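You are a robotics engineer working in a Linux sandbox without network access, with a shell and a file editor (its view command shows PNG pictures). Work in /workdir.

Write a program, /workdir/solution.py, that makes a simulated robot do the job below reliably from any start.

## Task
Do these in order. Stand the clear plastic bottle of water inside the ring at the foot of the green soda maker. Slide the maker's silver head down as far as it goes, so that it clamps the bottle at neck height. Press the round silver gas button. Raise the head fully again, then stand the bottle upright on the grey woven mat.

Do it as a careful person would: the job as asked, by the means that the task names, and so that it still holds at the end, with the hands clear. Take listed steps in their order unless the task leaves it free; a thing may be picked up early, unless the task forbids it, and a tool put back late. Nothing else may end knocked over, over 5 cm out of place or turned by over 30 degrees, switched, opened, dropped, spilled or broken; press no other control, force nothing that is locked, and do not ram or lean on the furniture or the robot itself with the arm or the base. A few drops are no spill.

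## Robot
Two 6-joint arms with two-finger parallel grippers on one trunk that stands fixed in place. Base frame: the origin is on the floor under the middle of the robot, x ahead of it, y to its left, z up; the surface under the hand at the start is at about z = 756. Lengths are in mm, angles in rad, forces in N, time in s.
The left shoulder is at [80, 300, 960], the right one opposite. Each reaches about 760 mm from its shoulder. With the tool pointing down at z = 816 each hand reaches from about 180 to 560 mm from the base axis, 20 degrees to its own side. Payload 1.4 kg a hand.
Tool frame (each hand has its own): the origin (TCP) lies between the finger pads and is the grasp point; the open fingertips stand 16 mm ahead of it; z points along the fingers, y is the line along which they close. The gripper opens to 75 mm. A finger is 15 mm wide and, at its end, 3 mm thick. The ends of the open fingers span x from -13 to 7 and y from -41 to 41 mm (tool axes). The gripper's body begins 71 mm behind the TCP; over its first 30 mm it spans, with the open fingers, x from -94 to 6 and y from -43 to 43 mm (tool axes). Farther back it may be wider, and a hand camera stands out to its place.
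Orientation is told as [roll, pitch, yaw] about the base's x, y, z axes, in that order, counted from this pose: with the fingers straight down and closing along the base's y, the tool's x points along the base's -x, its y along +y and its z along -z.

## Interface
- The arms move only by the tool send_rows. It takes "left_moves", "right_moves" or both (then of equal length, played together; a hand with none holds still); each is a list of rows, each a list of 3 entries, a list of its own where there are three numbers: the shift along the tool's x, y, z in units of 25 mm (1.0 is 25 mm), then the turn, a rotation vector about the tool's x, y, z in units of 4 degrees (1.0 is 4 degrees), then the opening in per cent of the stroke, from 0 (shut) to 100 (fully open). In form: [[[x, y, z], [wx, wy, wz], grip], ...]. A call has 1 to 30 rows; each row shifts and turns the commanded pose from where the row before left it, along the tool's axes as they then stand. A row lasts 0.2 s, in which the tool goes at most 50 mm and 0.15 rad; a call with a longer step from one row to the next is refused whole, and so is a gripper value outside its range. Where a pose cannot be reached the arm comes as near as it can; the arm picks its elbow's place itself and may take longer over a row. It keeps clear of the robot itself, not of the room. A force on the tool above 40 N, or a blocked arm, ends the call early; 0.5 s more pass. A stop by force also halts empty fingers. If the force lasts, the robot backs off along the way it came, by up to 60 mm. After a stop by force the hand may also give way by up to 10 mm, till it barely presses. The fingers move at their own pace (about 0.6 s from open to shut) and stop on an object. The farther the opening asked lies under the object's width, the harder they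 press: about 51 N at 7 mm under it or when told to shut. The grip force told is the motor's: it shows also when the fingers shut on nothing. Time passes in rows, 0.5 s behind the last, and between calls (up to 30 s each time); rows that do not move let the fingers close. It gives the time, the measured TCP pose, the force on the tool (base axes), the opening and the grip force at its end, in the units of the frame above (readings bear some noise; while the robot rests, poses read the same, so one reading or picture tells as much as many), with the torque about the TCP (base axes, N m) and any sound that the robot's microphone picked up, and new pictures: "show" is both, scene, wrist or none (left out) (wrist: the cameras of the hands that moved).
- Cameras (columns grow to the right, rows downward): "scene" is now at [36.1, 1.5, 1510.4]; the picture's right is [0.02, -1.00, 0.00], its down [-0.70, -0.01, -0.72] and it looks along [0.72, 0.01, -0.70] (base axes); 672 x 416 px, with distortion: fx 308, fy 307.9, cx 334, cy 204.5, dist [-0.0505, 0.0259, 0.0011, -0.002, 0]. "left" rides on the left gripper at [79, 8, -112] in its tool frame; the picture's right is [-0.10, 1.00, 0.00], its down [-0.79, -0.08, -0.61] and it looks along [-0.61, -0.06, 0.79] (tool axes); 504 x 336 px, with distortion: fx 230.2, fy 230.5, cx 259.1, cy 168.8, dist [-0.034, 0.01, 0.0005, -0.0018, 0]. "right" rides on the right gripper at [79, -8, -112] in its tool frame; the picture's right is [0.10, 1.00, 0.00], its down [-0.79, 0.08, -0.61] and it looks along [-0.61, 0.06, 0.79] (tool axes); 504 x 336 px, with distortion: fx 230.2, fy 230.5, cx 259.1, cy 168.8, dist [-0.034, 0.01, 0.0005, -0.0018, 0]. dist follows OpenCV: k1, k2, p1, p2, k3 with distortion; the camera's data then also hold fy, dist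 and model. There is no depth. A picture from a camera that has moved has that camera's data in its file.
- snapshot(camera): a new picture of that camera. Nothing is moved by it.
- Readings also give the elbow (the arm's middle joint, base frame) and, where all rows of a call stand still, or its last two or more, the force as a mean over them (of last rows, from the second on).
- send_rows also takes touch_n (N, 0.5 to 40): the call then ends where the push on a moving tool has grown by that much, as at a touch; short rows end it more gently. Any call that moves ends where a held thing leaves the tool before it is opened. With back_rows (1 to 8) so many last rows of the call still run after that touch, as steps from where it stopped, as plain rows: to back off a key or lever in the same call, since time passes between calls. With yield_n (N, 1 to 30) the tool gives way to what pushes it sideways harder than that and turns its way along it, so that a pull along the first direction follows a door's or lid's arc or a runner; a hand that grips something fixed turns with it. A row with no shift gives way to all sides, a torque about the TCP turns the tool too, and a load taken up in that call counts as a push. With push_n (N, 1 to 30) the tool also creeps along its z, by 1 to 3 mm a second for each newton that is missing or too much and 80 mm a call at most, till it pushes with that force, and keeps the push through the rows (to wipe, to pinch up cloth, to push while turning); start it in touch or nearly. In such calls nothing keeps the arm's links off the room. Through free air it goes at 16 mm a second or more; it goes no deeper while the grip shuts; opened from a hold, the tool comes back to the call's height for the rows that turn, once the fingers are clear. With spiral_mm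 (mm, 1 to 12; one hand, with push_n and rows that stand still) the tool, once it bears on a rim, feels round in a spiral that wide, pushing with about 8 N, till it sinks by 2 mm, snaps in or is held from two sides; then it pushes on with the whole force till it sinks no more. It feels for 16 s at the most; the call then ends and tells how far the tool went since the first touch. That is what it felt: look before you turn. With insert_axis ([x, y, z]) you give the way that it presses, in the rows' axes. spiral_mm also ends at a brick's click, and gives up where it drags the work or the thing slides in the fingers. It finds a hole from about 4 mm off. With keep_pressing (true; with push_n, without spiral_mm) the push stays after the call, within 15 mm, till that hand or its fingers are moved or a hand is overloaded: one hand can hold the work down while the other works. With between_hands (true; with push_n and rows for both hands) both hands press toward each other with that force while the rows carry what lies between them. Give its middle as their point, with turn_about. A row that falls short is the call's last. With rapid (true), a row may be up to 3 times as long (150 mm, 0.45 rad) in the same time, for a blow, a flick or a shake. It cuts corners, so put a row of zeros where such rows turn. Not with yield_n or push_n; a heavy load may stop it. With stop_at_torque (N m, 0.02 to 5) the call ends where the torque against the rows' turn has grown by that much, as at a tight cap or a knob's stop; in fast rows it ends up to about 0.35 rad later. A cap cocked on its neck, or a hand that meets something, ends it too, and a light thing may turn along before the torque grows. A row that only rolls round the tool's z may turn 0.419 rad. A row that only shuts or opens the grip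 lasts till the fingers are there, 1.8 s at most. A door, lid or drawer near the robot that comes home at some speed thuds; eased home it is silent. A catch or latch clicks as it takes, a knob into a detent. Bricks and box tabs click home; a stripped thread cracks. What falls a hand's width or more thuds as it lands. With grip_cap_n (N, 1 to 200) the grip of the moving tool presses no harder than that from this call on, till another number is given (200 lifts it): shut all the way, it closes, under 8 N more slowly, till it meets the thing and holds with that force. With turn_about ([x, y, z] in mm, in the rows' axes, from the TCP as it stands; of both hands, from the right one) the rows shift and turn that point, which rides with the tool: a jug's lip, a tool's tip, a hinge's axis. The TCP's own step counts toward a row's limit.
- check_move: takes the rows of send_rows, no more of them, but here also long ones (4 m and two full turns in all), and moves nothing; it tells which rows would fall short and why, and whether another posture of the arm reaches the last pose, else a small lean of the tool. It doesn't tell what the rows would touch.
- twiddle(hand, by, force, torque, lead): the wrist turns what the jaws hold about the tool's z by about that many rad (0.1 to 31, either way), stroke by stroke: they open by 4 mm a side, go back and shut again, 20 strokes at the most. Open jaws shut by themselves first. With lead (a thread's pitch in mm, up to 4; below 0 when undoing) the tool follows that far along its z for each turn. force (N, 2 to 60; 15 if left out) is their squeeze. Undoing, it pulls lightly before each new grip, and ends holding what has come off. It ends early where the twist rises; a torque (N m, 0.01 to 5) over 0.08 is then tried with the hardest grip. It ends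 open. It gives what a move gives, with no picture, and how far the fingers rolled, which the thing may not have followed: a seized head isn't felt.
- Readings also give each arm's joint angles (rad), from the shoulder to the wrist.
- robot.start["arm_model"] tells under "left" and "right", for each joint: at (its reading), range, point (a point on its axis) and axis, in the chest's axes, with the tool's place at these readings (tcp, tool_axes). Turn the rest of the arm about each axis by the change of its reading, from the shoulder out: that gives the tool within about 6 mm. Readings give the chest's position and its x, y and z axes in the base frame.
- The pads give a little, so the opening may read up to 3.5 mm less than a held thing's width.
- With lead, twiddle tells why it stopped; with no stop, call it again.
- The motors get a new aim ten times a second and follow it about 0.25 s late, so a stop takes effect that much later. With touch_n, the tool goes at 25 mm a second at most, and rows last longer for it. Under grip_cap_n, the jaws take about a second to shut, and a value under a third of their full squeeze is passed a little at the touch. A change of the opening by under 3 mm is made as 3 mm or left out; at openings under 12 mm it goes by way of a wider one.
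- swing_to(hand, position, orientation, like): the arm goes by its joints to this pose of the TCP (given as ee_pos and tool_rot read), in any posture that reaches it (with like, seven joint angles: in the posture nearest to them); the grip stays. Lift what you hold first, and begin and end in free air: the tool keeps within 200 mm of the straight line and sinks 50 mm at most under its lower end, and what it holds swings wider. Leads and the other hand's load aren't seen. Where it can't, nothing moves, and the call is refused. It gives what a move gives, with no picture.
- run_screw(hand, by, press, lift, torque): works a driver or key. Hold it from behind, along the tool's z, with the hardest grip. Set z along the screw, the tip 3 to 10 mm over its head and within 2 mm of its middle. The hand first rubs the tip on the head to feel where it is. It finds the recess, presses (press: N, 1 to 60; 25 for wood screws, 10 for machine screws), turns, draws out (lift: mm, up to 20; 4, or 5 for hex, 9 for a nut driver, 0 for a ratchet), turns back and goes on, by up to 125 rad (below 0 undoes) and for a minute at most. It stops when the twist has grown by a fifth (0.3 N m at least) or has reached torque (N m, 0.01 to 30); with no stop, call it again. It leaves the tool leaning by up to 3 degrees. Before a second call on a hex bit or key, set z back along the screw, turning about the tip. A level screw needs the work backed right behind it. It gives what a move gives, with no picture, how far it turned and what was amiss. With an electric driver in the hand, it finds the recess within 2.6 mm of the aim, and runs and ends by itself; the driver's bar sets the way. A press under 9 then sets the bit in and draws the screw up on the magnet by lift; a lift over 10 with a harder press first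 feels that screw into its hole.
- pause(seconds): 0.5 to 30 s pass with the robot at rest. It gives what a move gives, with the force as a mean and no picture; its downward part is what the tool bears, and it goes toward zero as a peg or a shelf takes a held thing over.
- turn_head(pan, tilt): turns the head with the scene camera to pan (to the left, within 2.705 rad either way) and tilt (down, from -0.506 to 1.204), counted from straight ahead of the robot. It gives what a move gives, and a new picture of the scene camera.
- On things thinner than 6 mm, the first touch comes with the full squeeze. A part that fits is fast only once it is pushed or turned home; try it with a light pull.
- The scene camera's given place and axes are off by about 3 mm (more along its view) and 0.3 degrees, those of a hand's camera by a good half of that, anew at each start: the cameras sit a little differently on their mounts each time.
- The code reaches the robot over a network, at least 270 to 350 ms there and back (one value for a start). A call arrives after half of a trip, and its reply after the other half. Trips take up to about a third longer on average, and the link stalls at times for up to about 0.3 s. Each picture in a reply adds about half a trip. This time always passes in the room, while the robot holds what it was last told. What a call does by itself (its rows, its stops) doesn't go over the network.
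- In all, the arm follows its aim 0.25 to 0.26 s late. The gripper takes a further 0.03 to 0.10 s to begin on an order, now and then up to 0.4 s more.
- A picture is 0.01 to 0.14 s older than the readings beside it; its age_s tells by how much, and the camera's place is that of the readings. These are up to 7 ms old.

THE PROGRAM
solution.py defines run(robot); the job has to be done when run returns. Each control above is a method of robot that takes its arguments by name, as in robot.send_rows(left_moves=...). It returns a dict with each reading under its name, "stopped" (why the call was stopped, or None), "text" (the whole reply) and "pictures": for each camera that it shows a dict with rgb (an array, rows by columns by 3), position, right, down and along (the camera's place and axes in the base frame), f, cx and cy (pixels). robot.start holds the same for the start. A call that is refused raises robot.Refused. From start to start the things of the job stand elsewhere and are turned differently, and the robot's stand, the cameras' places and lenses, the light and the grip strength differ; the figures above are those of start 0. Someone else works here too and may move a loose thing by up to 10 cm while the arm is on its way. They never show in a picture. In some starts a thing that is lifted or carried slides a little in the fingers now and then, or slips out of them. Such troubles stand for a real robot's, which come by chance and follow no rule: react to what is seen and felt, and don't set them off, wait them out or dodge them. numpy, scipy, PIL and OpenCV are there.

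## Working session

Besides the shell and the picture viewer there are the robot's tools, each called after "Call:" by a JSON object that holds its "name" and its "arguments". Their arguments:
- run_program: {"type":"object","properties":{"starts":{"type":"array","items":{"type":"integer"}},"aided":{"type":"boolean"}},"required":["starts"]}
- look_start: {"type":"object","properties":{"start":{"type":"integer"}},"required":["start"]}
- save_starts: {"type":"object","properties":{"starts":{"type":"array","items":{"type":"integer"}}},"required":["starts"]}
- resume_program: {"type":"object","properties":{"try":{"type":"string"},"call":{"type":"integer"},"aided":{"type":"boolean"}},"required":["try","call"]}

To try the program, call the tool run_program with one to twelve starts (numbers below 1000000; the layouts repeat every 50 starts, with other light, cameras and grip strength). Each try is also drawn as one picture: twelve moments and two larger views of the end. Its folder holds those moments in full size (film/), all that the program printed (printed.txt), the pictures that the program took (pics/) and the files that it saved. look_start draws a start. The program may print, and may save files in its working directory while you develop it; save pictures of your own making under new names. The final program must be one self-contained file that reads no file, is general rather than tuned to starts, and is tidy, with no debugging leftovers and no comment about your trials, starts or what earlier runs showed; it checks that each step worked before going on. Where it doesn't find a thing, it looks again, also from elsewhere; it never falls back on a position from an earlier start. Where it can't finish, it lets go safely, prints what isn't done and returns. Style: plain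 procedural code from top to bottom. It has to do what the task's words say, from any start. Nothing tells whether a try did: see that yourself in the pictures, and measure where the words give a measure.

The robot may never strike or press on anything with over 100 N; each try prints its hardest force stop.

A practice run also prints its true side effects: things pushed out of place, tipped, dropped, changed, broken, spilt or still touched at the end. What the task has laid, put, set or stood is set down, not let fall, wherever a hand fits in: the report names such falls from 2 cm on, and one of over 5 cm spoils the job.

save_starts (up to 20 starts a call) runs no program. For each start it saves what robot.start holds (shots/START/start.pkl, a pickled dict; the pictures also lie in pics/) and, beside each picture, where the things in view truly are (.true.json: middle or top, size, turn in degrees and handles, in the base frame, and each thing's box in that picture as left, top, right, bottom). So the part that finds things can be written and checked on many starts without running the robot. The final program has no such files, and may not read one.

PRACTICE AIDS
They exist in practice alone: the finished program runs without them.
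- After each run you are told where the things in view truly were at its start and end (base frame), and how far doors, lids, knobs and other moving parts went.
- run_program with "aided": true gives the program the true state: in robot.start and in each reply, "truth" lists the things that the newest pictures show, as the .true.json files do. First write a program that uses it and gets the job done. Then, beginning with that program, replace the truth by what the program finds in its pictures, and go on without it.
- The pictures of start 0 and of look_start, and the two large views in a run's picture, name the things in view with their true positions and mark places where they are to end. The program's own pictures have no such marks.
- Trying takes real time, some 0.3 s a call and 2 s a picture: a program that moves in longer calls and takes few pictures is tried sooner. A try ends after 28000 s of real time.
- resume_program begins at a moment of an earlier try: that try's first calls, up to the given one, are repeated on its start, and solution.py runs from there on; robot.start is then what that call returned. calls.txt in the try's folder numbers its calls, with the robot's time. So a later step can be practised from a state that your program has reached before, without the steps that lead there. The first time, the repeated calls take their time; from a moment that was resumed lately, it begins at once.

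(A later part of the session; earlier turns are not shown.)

```bash
cd /workdir; cat src/z_dbg.py; cat dev/rl.py; cat dev/exp.py; cat build.py; ls runs | tail -30; ls runs/*021* | head -50
```

```text
import pickle, copy, time, traceback
LOG = []
CALL = [0]
ROBOT = []


def note(tag, arm, shot=False, **more):
    if shot:
        ROBOT[0].snapshot(camera="scene")
    state = arm and {k: copy.deepcopy(v) for k, v in arm.items() if k not in ("robot", "reply")}
    LOG.append(("note", CALL[0], tag, state, copy.deepcopy(more)))


class Spy:
    def __init__(self, robot):
        self.r, self.start, self.Refused = robot, robot.start, robot.Refused
        self.keep("start", {}, robot.start)

    def keep(self, name, args, reply):
        slim = dict(reply, pictures={k: {a: b for a, b in v.items() if a != "rgb"} for k, v in (reply.get("pictures") or {}).items()})
        LOG.append(("call", CALL[0], name, args, slim))

    def __getattr__(self, name):
        def call(**args):
            CALL[0] += 1
            t0, c0 = time.time(), time.process_time()
            reply = getattr(self.r, name)(**args)
            self.keep(name, args, dict(reply, wall=(t0, time.time(), c0)))
            return reply
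        return call


real_run = run


def run(robot):
    ROBOT.append(Spy(robot))
    try:
        real_run(ROBOT[0])
    finally:
        pickle.dump(LOG, open("log.pkl", "wb"))
import pickle,sys,glob,json,cv2,numpy as np
import sol
from sol import DEG,UP
np.set_printoptions(precision=1,suppress=True,linewidth=220)
def folder(run,s=None): return sorted(glob.glob(f'/workdir/runs/{int(run):03d}_start{"*" if s is None else s}'),key=lambda f:int(f.split('start')[1]))
def load(f): return pickle.load(open(f+'/log.pkl','rb'))
def pictures(f,L,cam):
    """call number -> picture with rgb"""
    fs=sorted(glob.glob(f'{f}/pics/*_{cam}.png')); cs=[e for e in L if e[0]=='call' and cam in e[4]['pictures']]
    return {e[1]:(e[4]['pictures'][cam],p) for e,p in zip(cs,fs)}
def pic(P,k):
    k=max(i for i in P if i<=k); c,p=P[k]; return dict(c,rgb=cv2.imread(p)[...,::-1].copy())
def walk(L):
    T={}; r={}
    for e in L:
        if e[0]=='call':
            if 'left_ee_pos' in e[4] or 'right_ee_pos' in e[4]: r={**r,**e[4]}
            if e[4]['pictures']:
                for t in e[4].get('truth') or []: T[t['name']]=t
        yield e,r,T
def fmt(v):
    if isinstance(v,dict) and 'seat' in v: return f"{v['seat'][:2]}/{v['yaw']/DEG:.1f}/{v['drop']:.0f}"
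    if isinstance(v,tuple): return '('+' '.join(fmt(x) for x in v)+')'
    if isinstance(v,np.ndarray): return str(v) if abs(np.linalg.norm(v)-1)>1e-3 else 'ax'+str(v[:2]/DEG)
    if isinstance(v,(float,np.floating)): return f'{v:.2f}'
    return str(v)[:90]
def show(f,tags=None,lo=0,hi=9999):
    for e,r,T in walk(load(f)):
        if e[0]!='note' or not lo<=e[1]<=hi or (tags and e[2] not in tags) or (not tags and e[2]=='play'): continue
        _,k,tag,a,more=e; o=[k,f"{r['time_s']:.0f}s",tag]
        if a:
            a=dict(a,reply=r); p,R=sol.read_pose(a); wp,wR=sol.pose_at(a,a['want']); h=a['hand']
            o+=[h[0].upper(),(p+a['shift']).round()]
            if tag=='play': o+=['dp',p-wp,'dR',sol.turn_between(wR,R)/DEG,f"ld{a['load']:.1f}",'F',r[h+'_ft_force'],'w',r[h+'_width'],(r['stopped'] or '')[:40]]
            if tag=='sight': o+=['sh',a['shift'].round(),'tn',sol.turn_between(np.eye(3),a['turn'])/DEG]
        o+=[f'{n}={fmt(v)}' for n,v in more.items() if not(tag=='sight' and n in('maker','foot'))]
        b=T.get('soda bottle'); s=T.get('soda maker bottle seat')
        if tag in('ring','seated','taken','hold','bottle','mat') and b and s: o+=['|TRUE b-s',np.array(b['centre'])[:2]-s['top'][:2],'tilt',b['tilt'],'z',b['foot_top_z'][0]]
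        if tag=='maker' and s: o+=['|TRUE',s['top'],s['yaw']+90,T.get('soda maker head',{}).get('now')]
        print(*o)
if __name__=='__main__':
    a=sys.argv; show(folder(a[1],a[2])[0],a[3].split(',') if len(a)>3 and a[3]!='-' else None,*map(int,a[4:]))
"""exp.py RUN START CALL body.py : builds solution.py that restores the arm's state at CALL and runs body(robot, arm, world)"""
import sys,pickle,base64,subprocess
sys.path.insert(0,'/workdir/dev')
subprocess.run(['python','/workdir/build.py'])
import rl
run,start,call,body=sys.argv[1:5]
L=rl.load(rl.folder(run,start)[0]); arms={}; world={'drop bias':0.0}
for e in L:
    if e[0]=='note' and e[1]<=int(call):
        if e[3] and e[2]=='play': arms[e[3]['hand']]=e[3]; last=e[3]['hand']
        if e[2]=='maker': world['maker']=e[4]['maker']
        if e[2] in('bottle','seated'): world['bottle']=e[4]['foot']
src=open('/workdir/solution.py').read()
src+=f'''
import base64
STATE=pickle.loads(base64.b64decode({base64.b64encode(pickle.dumps((arms,last,world)))!r}))
'''+open(body).read()+'''
def real_run(robot):
    arms,last,world=STATE
    for a in arms.values(): a.update(robot=robot,reply=robot.start)
    body(robot,[arms['right'],arms['left']],arms[last],world)
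'''
open('/workdir/solution.py','w').write(src)
import sys,re
src=''.join(open(f'/workdir/src/{n}.py').read() for n in ('a_head','b_see','c_arm','d_job'))
src=re.sub(r'(?m)^ *print\(.*#DBG\n','',src)
if 'final' in sys.argv: out=re.sub(r'(?m)^.*#DBG\n','',src)
else: out=src+open('/workdir/src/z_dbg.py').read()
open('/workdir/solution.py','w').write(out)
open('/workdir/dev/sol.py','w').write(re.sub(r'(?m)^.*#DBG\n','',src))
print(len(out.split('\n')),'lines')
019_start58
019_start59
019_start60
019_start61
019_start62
019_start63
020_start3
020_start53
020_start54
020_start55
020_start59
020_start60
020_start62
020_start63
020_start64
020_start65
020_start66
020_start68
021_start51
021_start52
021_start54
021_start55
021_start56
021_start57
021_start58
021_start59
021_start60
021_start61
021_start62
021_start82
runs/021_start51:
calls.txt
film
film.png
log.pkl
pics
printed.txt
solution.py

runs/021_start52:
calls.txt
film
film.png
log.pkl
pics
printed.txt
solution.py

runs/021_start54:
calls.txt
film
film.png
log.pkl
pics
printed.txt
solution.py

runs/021_start55:
calls.txt
film
film.png
log.pkl
pics
printed.txt
solution.py

runs/021_start56:
calls.txt
film
film.png
log.pkl
pics
printed.txt
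solution.py

runs/021_start57:
calls.txt
film
film.png
log.pkl
```

```bash
cd /workdir; python dev/rl.py 21 51; cat runs/021_start51/printed.txt
```

```text
0 0s step name=find the soda maker and the bottle
9 17s step name=stand the bottle in the ring
10 17s maker maker=[ 505.2 -119.4]/-0.1/0 score=0.46 drop=-0.22 |TRUE [512.0, -120.0, 777.0] 0.0 0.8
10 17s bottle foot=[ 458.2 -246.9  756.5] score=0.49 |TRUE b-s [ -48. -127.] tilt 0 z 757.0
10 17s plan R [ 330. -576. 1304.] cost=0.97 rest=[]
13 24s sight R [ 415. -209. 1105.] sh [  3.   4. -15.] tn [-1.   2.6 -1.5] score=0.40 bscore=0
14 24s bottle foot=[ 458.4 -246.9  756.5] score=0.41 |TRUE b-s [ -48. -127.] tilt 0 z 757.0
17 30s bottle foot=[ 458.2 -246.9  756.5] score=0.49 |TRUE b-s [ -48. -127.] tilt 0 z 757.0
19 33s sight R [ 407. -294.  967.] sh [  9.   4. -14.] tn [ 0.3  0.8 -0.5] score=0.29 bscore=0.31
20 33s bottle foot=[ 458.3 -246.9  756.5] score=0.48 |TRUE b-s [ -48. -127.] tilt 0 z 757.0
22 37s sight R [ 438. -265.  966.] sh [  9.   2. -16.] tn [-0.3  1.4 -0.5] score=0.27 bscore=0.31
25 42s taken R [ 456. -249.  968.] |TRUE b-s [ -48. -127.] tilt 0 z 757.0
28 44s hold R [ 457. -250.  985.] slid=[-0.4  1.6  0.4] turned=[ 0.3 -1.5  0. ] score=0.30 |TRUE b-s [ -49. -128.] tilt 1 z 769.0
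29 44s maker maker=[ 505.3 -119.4]/-0.1/0 score=0.46 drop=-0.46 |TRUE [512.0, -120.0, 777.0] 0.0 0.8
32 51s sight R [ 387. -229. 1008.] sh [  4.   5. -15.] tn [-0.8  2.  -1.3] score=0.32 bscore=0
33 51s hold R [ 387. -229. 1008.] slid=[0.2 1.3 0.3] turned=[ 0.1 -0.1  0. ] score=0.35 |TRUE b-s [-107. -101.] tilt 4 z 790.0
36 54s ring R [ 393. -232. 1007.] maker=[ 505.2 -119.3]/-0.1/0 score=0.45 seen=[ 415.4 -214.8  792.3] axis=ax[-4.4 -3.8] held=([ 404.9 -218.5  792.3] ax[-2.7 -3.1]) bscore=0.44 |TRUE b-s [-100. -103.] tilt 6 z 790.0
38 58s sight R [ 441. -183. 1005.] sh [  6.   1. -15.] tn [-2.   2.2 -1.5] score=0.21 bscore=0
39 58s hold R [ 439. -180. 1005.] slid=[-3.5  1.8  0.4] turned=[-1.   0.6  0. ] score=0.23 |TRUE b-s [-55. -56.] tilt 5 z 786.0
42 62s ring R [ 440. -179. 1009.] maker=[ 504.9 -119.5]/-0.1/0 score=0.39 seen=[ 460.  -166.5  793.6] axis=ax[-3.8 -3.9] held=([ 464.4 -161.6  793.6] ax[-3.2 -3.1]) bscore=0.59 |TRUE b-s [-52. -54.] tilt 5 z 788.0
44 65s ring R [ 485. -132. 1007.] maker=[ 505.3 -119.5]/-0.3/0 score=0.41 seen=[ 500.5 -125.   791.6] axis=ax[-4. -2.] held=([ 502.4 -120.7  791.6] ax[-2.6 -2.9]) bscore=0.55 |TRUE b-s [ -9. -10.] tilt 4 z 786.0
47 68s ring R [ 487. -128. 1008.] maker=[ 505.4 -119.4]/-0.3/0 score=0.41 seen=[ 503.4 -120.   792.5] axis=ax[-3.7 -2.3] held=([ 503.5 -119.9  792.5] ax[-2.6 -3. ]) bscore=0.56 |TRUE b-s [-6. -6.] tilt 4 z 786.0
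49 70s ring R [ 487. -127. 1008.] maker=[ 505.4 -119.3]/-0.3/0 score=0.41 seen=[ 503.9 -119.7  792.7] axis=ax[-4.  -2.4] held=([ 503.8 -119.7  792.7] ax[-2.7 -3. ]) bscore=0.56 |TRUE b-s [-5. -5.] tilt 4 z 786.0
52 75s ring R [ 486. -127.  993.] maker=[ 505.3 -119.4]/-0.2/0 score=0.41 seen=[ 510.6 -119.2  776.5] axis=ax[-4.7 -2.7] held=([ 505.1 -118.6  782.6] ax[-3.6 -3.3]) bscore=0.50 |TRUE b-s [-5. -5.] tilt 5 z 775.0
55 79s ring R [ 484. -128. 1009.] maker=[ 505.5 -119.5]/-0.2/0 score=0.41 seen=[ 499.5 -120.5  793.6] axis=ax[-3.9 -2. ] held=([ 500.8 -120.2  793.6] ax[-2.8 -3.1]) bscore=0.54 |TRUE b-s [-10.  -6.] tilt 4 z 787.0
57 81s ring R [ 485. -127. 1009.] maker=[ 505.4 -119.5]/-0.2/0 score=0.41 seen=[ 501.1 -117.8  794.5] axis=ax[-3.9 -2.5] held=([ 501.2 -118.1  794.5] ax[-3.1 -3.4]) bscore=0.55 |TRUE b-s [-8. -4.] tilt 4 z 788.0
59 83s ring R [ 485. -128. 1010.] maker=[ 505.5 -119.5]/-0.3/0 score=0.41 seen=[ 501.3 -117.8  794.8] axis=ax[-4.1 -2.2] held=([ 501.6 -118.9  794.8] ax[-3.1 -3.3]) bscore=0.54 |TRUE b-s [-8. -4.] tilt 4 z 788.0
61 85s ring R [ 486. -128. 1009.] maker=[ 505.5 -119.5]/-0.3/0 score=0.41 seen=[ 501.6 -117.8  793.6] axis=ax[-4.3 -2.1] held=([ 501.6 -118.3  793.6] ax[-3.  -3.3]) bscore=0.54 |TRUE b-s [-8. -3.] tilt 4 z 788.0
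64 90s ring R [ 485. -129.  993.] maker=[ 505.3 -119.4]/-0.2/0 score=0.41 seen=[ 504.2 -119.2  776.5] axis=ax[-3.7 -2.3] held=([ 501.5 -117.   782.1] ax[-3.3 -3.8]) bscore=0.47 |TRUE b-s [-9. -4.] tilt 4 z 775.0
69 97s maker maker=[ 505.4 -119.4]/-0.2/0 score=0.46 drop=-0.74 |TRUE [512.0, -120.0, 777.0] 0.0 0.7
69 97s seated R [ 405. -207.  991.] foot=[ 505.9 -117.7  776.5] axis=ax[-1.   0.2] score=0.51 maker=[ 505.4 -119.4]/-0.2/0 |TRUE b-s [-1.  2.] tilt 0 z 777.0
69 97s step name=slide the head down
70 97s maker maker=[ 505.3 -119.4]/-0.2/0 score=0.46 drop=-0.44 |TRUE [512.0, -120.0, 777.0] 0.0 0.7
70 97s plan R [ 405. -207.  991.] cost=0.00 rest=[np.float64(60.0), np.float64(12.0)]
74 105s sight R [ 412. -215. 1121.] sh [  2.   1. -15.] tn [-0.7  2.6 -1.2] score=0.45 bscore=0
79 117s push R [ 515. -122. 1090.] force=12 gone=26.04 clicked=False stop=None hp=[]
80 120s push R [ 513. -121. 1065.] force=12 gone=51.44 clicked=True stop=None hp=[]
83 124s maker maker=[ 505.3 -119.2]/-0.2/55 score=0.44 drop=55.05 |TRUE [512.0, -120.0, 777.0] 0.0 58.0
83 124s step name=press the gas button
84 124s maker maker=[ 505.5 -119.2]/-0.3/55 score=0.46 drop=55.33 |TRUE [512.0, -120.0, 777.0] 0.0 58.0
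84 124s plan R [ 461. -214. 1145.] cost=0.00 rest=[np.float64(45.0), np.float64(12.0)]
88 132s sight R [ 550. -201. 1184.] sh [  4.  -4. -15.] tn [-1.5  3.6 -1. ] score=0.48 bscore=0
92 140s push R [ 611. -130. 1163.] force=8 gone=0.62 clicked=True stop=None hp=[]
94 145s step name=raise the head
95 145s maker maker=[ 505.4 -119.2]/-0.3/55 score=0.46 drop=55.42 |TRUE [512.0, -120.0, 777.0] 0.0 58.0
95 145s plan R [ 470. -271. 1187.] cost=1.94 rest=[np.float64(60.0), np.float64(-1.0), array([ 538., -145., 1029.])]
95 145s plan L [ 328.  576. 1302.] cost=0.00 rest=[np.float64(-55.292066861604546), 35.0]
100 157s sight L [ 405.  -27. 1129.] sh [-8.  2.  2.] tn [ 0.6 -0.9  0.1] score=0.39 bscore=0
106 170s sight L [511. -10. 835.] sh [-9.  7. 10.] tn [ 3.3  1.9 -1.3] score=0.33 bscore=0
113 186s sight R [ 484. -230. 1039.] sh [ 6.  6. -6.] tn [ 0.6  1.7 -2.1] score=0.46 bscore=0
115 188s sight R [ 504. -205. 1030.] sh [ 6.  4. -7.] tn [ 0.3  1.9 -2.4] score=0.44 bscore=0
117 191s forked R [ 538. -146. 1030.]
119 197s push R [ 539. -145. 1049.] force=18 gone=5.58 clicked=False stop=None hp=[array([551.6, -68.5, 798.2])]
120 200s push R [ 539. -147. 1072.] force=21 gone=28.18 clicked=False stop=None hp=[array([551.2, -69.7, 798.3])]
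121 204s push R [ 538. -145. 1093.] force=21 gone=49.48 clicked=True stop=None hp=[array([551.3, -69.3, 798.2])]
129 221s maker maker=[ 505.7 -119.6]/-0.2/0 score=0.45 drop=-0.85 |TRUE [512.0, -120.0, 777.0] 0.0 0.1
129 221s step name=stand the bottle on the mat
131 226s maker maker=[ 506.6 -120. ]/-0.2/0 score=0.44 drop=-0.30 |TRUE [512.0, -120.0, 777.0] 0.0 0.1
131 226s bottle foot=[ 505.7 -118.3  776.5] score=0.52 |TRUE b-s [-1.  2.] tilt 0 z 777.0
131 226s plan R [ 479. -247. 1085.] cost=5.18 rest=[]
132 226s bottle foot=[ 505.7 -118.3  776.5] score=0.52 |TRUE b-s [-1.  2.] tilt 0 z 777.0
135 233s bottle foot=[ 505.8 -118.3  776.5] score=0.52 |TRUE b-s [-1.  2.] tilt 0 z 777.0
137 236s sight R [ 425. -200.  974.] sh [  7.   0. -20.] tn [-0.7  1.6 -1.4] score=0.29 bscore=0
138 236s bottle foot=[ 505.7 -118.3  776.5] score=0.52 |TRUE b-s [-1.  2.] tilt 0 z 777.0
140 240s sight R [ 493. -134.  994.] sh [ 12.   1. -16.] tn [-2.7  2.  -1.2] score=0.24 bscore=0.30
143 244s taken R [ 504. -119.  987.] |TRUE b-s [-1.  2.] tilt 0 z 777.0
147 248s hold R [ 497. -126. 1005.] slid=[0.4 1.5 2.7] turned=[ 1.2 -0.5  0. ] score=0.34 |TRUE b-s [-6.  0.] tilt 2 z 790.0
153 257s hold R [ 407. -220.  982.] slid=[-0.2  1.4  1.3] turned=[-0.9  0.2  0. ] score=0.38 |TRUE b-s [-102.  -96.] tilt 2 z 773.0
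153 257s spot R [ 407. -220.  982.] spot=[448.  192.  759.5] azimuth=81.74
157 266s hold R [448. 190. 990.] slid=[-0.7  0.3  0.8] turned=[-0.7 -0.3  0. ] score=0.34 |TRUE b-s [-56. 311.] tilt 1 z 775.0
158 270s trouble text=stopped in row 4 (right hand): the arm was blocked; the commanded pose is now the measured
168 286s step name=stand the bottle on the mat
170 290s maker maker=[ 507.4 -119.5]/-0.3/0 score=0.43 drop=-0.16 |TRUE [512.0, -120.0, 777.0] 0.0 0.2
170 290s bottle foot=None score=0.18 |TRUE b-s [-57. 308.] tilt 0 z 758.0
170 290s trouble text=the bottle is not in sight
170 290s step name=stand the bottle on the mat
172 294s maker maker=[ 507.9 -119.8]/-0.1/1 score=0.43 drop=0.52 |TRUE [512.0, -120.0, 777.0] 0.0 0.2
172 294s bottle foot=None score=0.17 |TRUE b-s [-57. 308.] tilt 0 z 758.0
172 294s trouble text=the bottle is not in sight
172 294s step name=stand the bottle on the mat
174 299s maker maker=[ 507.3 -119.7]/-0.1/0 score=0.43 drop=-0.27 |TRUE [512.0, -120.0, 777.0] 0.0 0.2
174 299s bottle foot=None score=0.18 |TRUE b-s [-57. 308.] tilt 0 z 758.0
174 299s trouble text=the bottle is not in sight
Trouble, trying to stand the bottle on the mat: stopped in row 4 (right hand): the arm was blocked; the commanded pose is now the measured one
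Trouble, trying to stand the bottle on the mat: the bottle is not in sight
Trouble, trying to stand the bottle on the mat: the bottle is not in sight
Trouble, trying to stand the bottle on the mat: the bottle is not in sight
Not done: stand the bottle on the mat
```

View /workdir/runs/021_start51/film.png

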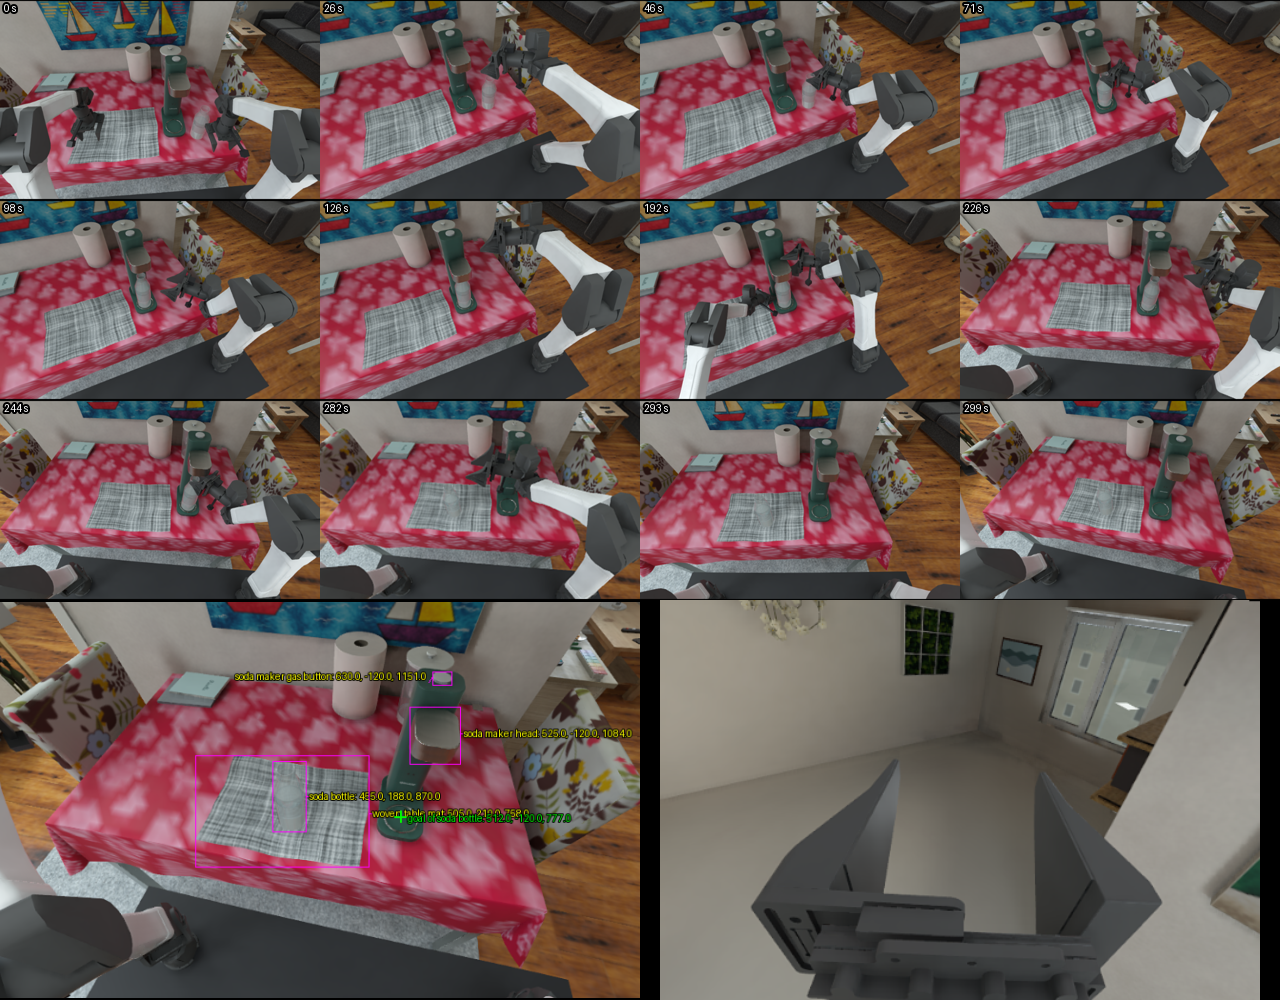

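```bash
cd /workdir; python dev/rl.py 21 51 play 153 168; echo; python dev/rl.py 21 61 - 125 200;  python dev/rl.py 21 61 play 140 175
```

```text
154 265s play R [446. 175. 991.] dp [ -1.4 -14.7   3.3] dR [ 1.5 -0.2 -0.3] ld6.2 F [-4.7, -4.5, -5.4] w 43.7 
155 266s play R [448. 190. 990.] dp [0.2 0.1 2.4] dR [0.2 0.1 0.1] ld6.2 F [-7.8, -8.0, -3.3] w 43.7 
158 270s play R [448. 189. 970.] dp [ 0.4 -0.7 -3.2] dR [0.4 0.8 1. ] ld6.2 F [0.4, -0.2, 0.2] w 43.7 stopped in row 4 (right hand): the arm w
159 271s play R [444. 187. 970.] dp [0.7 0.5 3.4] dR [-0.1 -0.5  0.1] ld0.0 F [2.8, 0.5, 1.4] w 43.7 
160 272s play R [444. 187. 970.] dp [0.6 0.5 3.4] dR [-0.1 -0.5  0.1] ld0.0 F [1.5, 0.6, 1.3] w 43.7 
161 274s play R [444. 187. 970.] dp [0.7 0.4 3.9] dR [ 0.  -0.5  0.3] ld0.0 F [0.1, 0.1, -0.4] w 43.7 
162 275s play R [445. 187. 971.] dp [ 0.4 -0.1  1.4] dR [ 0.  -0.2 -0.3] ld0.0 F [0.7, 0.1, -0.6] w 75.1 
163 277s play R [436. 148. 971.] dp [-2.5  0.6  0.8] dR [ 0.1 -0.1 -0.7] ld0.0 F [5.0, 4.0, -2.8] w 75.1 
165 280s play R [427.  70. 966.] dp [ 0.9  1.3 -4.2] dR [0.  0.2 0.2] ld0.0 F [4.7, 3.2, -3.3] w 75.1 
166 282s play R [ 428.   68. 1113.] dp [ 1.4 -0.7 -1.6] dR [-0.   0.2  0.2] ld0.0 F [-0.7, 0.1, -3.4] w 75.1 
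167 285s play R [ 404. -104. 1282.] dp [ -22.5 -172.2  166.8] dR [51.5  6.3 -2.1] ld0.0 F [1.9, 2.0, 1.6] w 75.1 

126 207s push R [ 593. -144. 1066.] force=18 gone=23.53 clicked=False stop=None hp=[array([601.3, -65.3, 779.6])]
127 211s push R [ 593. -145. 1095.] force=18 gone=52.13 clicked=True stop=None hp=[array([601.2, -64.7, 779.2])]
135 228s maker maker=[ 561.7 -116.7]/-1.5/0 score=0.49 drop=-0.98 |TRUE [561.0, -114.0, 777.0] -2.0 0.1
135 228s step name=stand the bottle on the mat
137 232s maker maker=[ 565.6 -117.5]/-1.5/0 score=0.50 drop=-0.83 |TRUE [561.0, -114.0, 777.0] -2.0 0.1
137 232s bottle foot=[ 565.5 -121.   776.5] score=0.50 |TRUE b-s [-1. -3.] tilt 0 z 777.0
137 232s plan L [ 338.  577. 1286.] cost=3.45 rest=[]
138 232s bottle foot=[ 565.3 -121.1  776.5] score=0.50 |TRUE b-s [-1. -3.] tilt 0 z 777.0
143 247s bottle foot=[ 565.3 -121.   776.5] score=0.51 |TRUE b-s [-1. -3.] tilt 0 z 777.0
145 250s sight L [545. -10. 998.] sh [ 5. -0. -7.] tn [2.2 4.1 0.4] score=0.49 bscore=0
146 250s bottle foot=[ 565.3 -121.1  776.5] score=0.50 |TRUE b-s [-1. -3.] tilt 0 z 777.0
148 253s sight L [569. -95. 983.] sh [ 13.   0. -15.] tn [ 1.3  2.4 -1.2] score=0.37 bscore=0.46
150 256s sight L [562. -96. 978.] sh [ 14.   1. -16.] tn [ 1.3  2.3 -3.6] score=0.40 bscore=0.49
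154 262s taken L [ 566. -118.  990.] |TRUE b-s [-1. -3.] tilt 0 z 777.0
155 265s trouble text=stopped in row 7 (left hand): the arm was blocked; the commanded pose is now the measured 
169 293s step name=stand the bottle on the mat
171 296s maker maker=[ 565.9 -117.8]/-1.5/0 score=0.53 drop=-1.08 |TRUE [561.0, -114.0, 777.0] -2.0 0.2
171 296s bottle foot=None score=0.29 |TRUE b-s [-34. 132.] tilt 0 z 758.0
171 296s trouble text=the bottle is not in sight
171 296s step name=stand the bottle on the mat
173 301s maker maker=[ 565.8 -117.8]/-1.4/0 score=0.53 drop=-0.58 |TRUE [561.0, -114.0, 777.0] -2.0 0.2
173 301s bottle foot=None score=0.30 |TRUE b-s [-34. 132.] tilt 0 z 758.0
173 301s trouble text=the bottle is not in sight
173 301s step name=stand the bottle on the mat
175 306s maker maker=[ 566.3 -117.5]/-1.6/0 score=0.53 drop=-0.14 |TRUE [561.0, -114.0, 777.0] -2.0 0.2
175 306s bottle foot=None score=0.29 |TRUE b-s [-34. 132.] tilt 0 z 758.0
175 306s trouble text=the bottle is not in sight
141 245s play L [ 546.   -9. 1115.] dp [-2.3  0.6  0.1] dR [-0.6  0.  -0.5] ld0.0 F [-7.9, 2.5, -2.3] w 0.0 
142 247s play L [ 547.   -8. 1118.] dp [-1.7  1.1  2.7] dR [-0.3 -0.2 -0.1] ld0.0 F [-2.7, 0.7, -0.3] w 74.5 
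144 250s play L [548.  -9. 989.] dp [-0.9 -0.2  1. ] dR [-0.3  0.2 -0.3] ld0.0 F [-0.2, 0.2, 2.3] w 74.5 
147 253s play L [561. -96. 991.] dp [-0.3  0.   3.3] dR [ 0.2  0.1 -0. ] ld0.0 F [-8.2, 4.9, 1.7] w 74.5 
149 256s play L [561. -96. 980.] dp [-0.4 -0.1 -7.6] dR [ 0.2  0.5 -0.7] ld0.0 F [10.0, -3.7, -3.7] w 74.5 
151 259s play L [ 565. -118.  992.] dp [-0.1 -0.2  4.2] dR [ 0.2 -0.1  0.2] ld0.0 F [2.4, -0.3, 0.1] w 74.5 
152 260s play L [ 565. -118.  990.] dp [ 0.1 -0.1  2.1] dR [ 0.2 -0.1  0.1] ld0.0 F [-0.7, 0.4, 0.9] w 74.5 
153 262s play L [ 566. -118.  990.] dp [ 1.  -0.1  2.7] dR [-0.3 -0.4  0.2] ld0.0 F [-1.4, 3.0, 2.3] w 43.2 
155 265s play L [ 567. -109.  991.] dp [  3.    0.5 -17.5] dR [-1.1  1.9 -1.1] ld6.2 F [-3.0, 0.5, -1.4] w 43.2 stopped in row 7 (left hand): the arm wa
156 267s play L [ 561. -102. 1006.] dp [-0.1  0.5 -2.6] dR [-0.1 -0.4 -0.4] ld6.2 F [9.4, -5.6, -9.5] w 43.2 
157 270s play L [ 557.  -61. 1010.] dp [1.  0.4 0.8] dR [-0.1 -0.6 -0.5] ld6.2 F [7.6, -4.6, -7.7] w 43.2 
158 272s play L [ 541.   34. 1008.] dp [ 0.6  1.2 -0.5] dR [ 0.3 -0.9 -0.2] ld6.2 F [8.1, -1.3, -8.8] w 43.2 
159 274s play L [540.  24. 993.] dp [-2.2  0.4  5.3] dR [ 0.6 -0.9  0.2] ld6.2 F [-2.6, 0.9, -5.7] w 43.2 
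160 276s play L [541.  21. 981.] dp [-0.3  0.2  7.9] dR [ 0.5 -0.9  0.1] ld6.2 F [0.9, -0.4, -3.7] w 43.2 
161 278s play L [538.  20. 968.] dp [-3.1 -0.6 -2. ] dR [ 0.7 -0.3 -0.9] ld0.0 F [-2.2, 0.8, 1.5] w 43.2 
162 279s play L [537.  21. 968.] dp [-3.9  0.1 -1.7] dR [ 1.  -0.7 -0.9] ld0.0 F [-2.2, 0.3, -0.4] w 43.2 
163 281s play L [537.  20. 968.] dp [-1.   0.3  0.4] dR [ 0.4 -0.3 -0.2] ld0.0 F [-1.3, 0.2, -0.8] w 75.1 
164 283s play L [532.  59. 968.] dp [ 0.3 -0.3  0.3] dR [ 0.5 -0.8  0.1] ld0.0 F [4.5, -1.9, -3.2] w 75.1 
166 286s play L [518. 138. 965.] dp [-1.7  0.  -3. ] dR [ 0.1  0.  -0.6] ld0.0 F [-1.5, -1.8, 1.6] w 75.1 
167 288s play L [ 519.  139. 1114.] dp [-0.1  0.2 -1.2] dR [-0.1  0.  -0.6] ld0.0 F [-4.3, -0.5, -2.3] w 75.1 
168 291s play L [ 461.  304. 1283.] dp [-58.4 165.1 167.8] dR [-77.9   4.3   2.9] ld0.0 F [-2.1, 1.1, -5.9] w 75.1 
```

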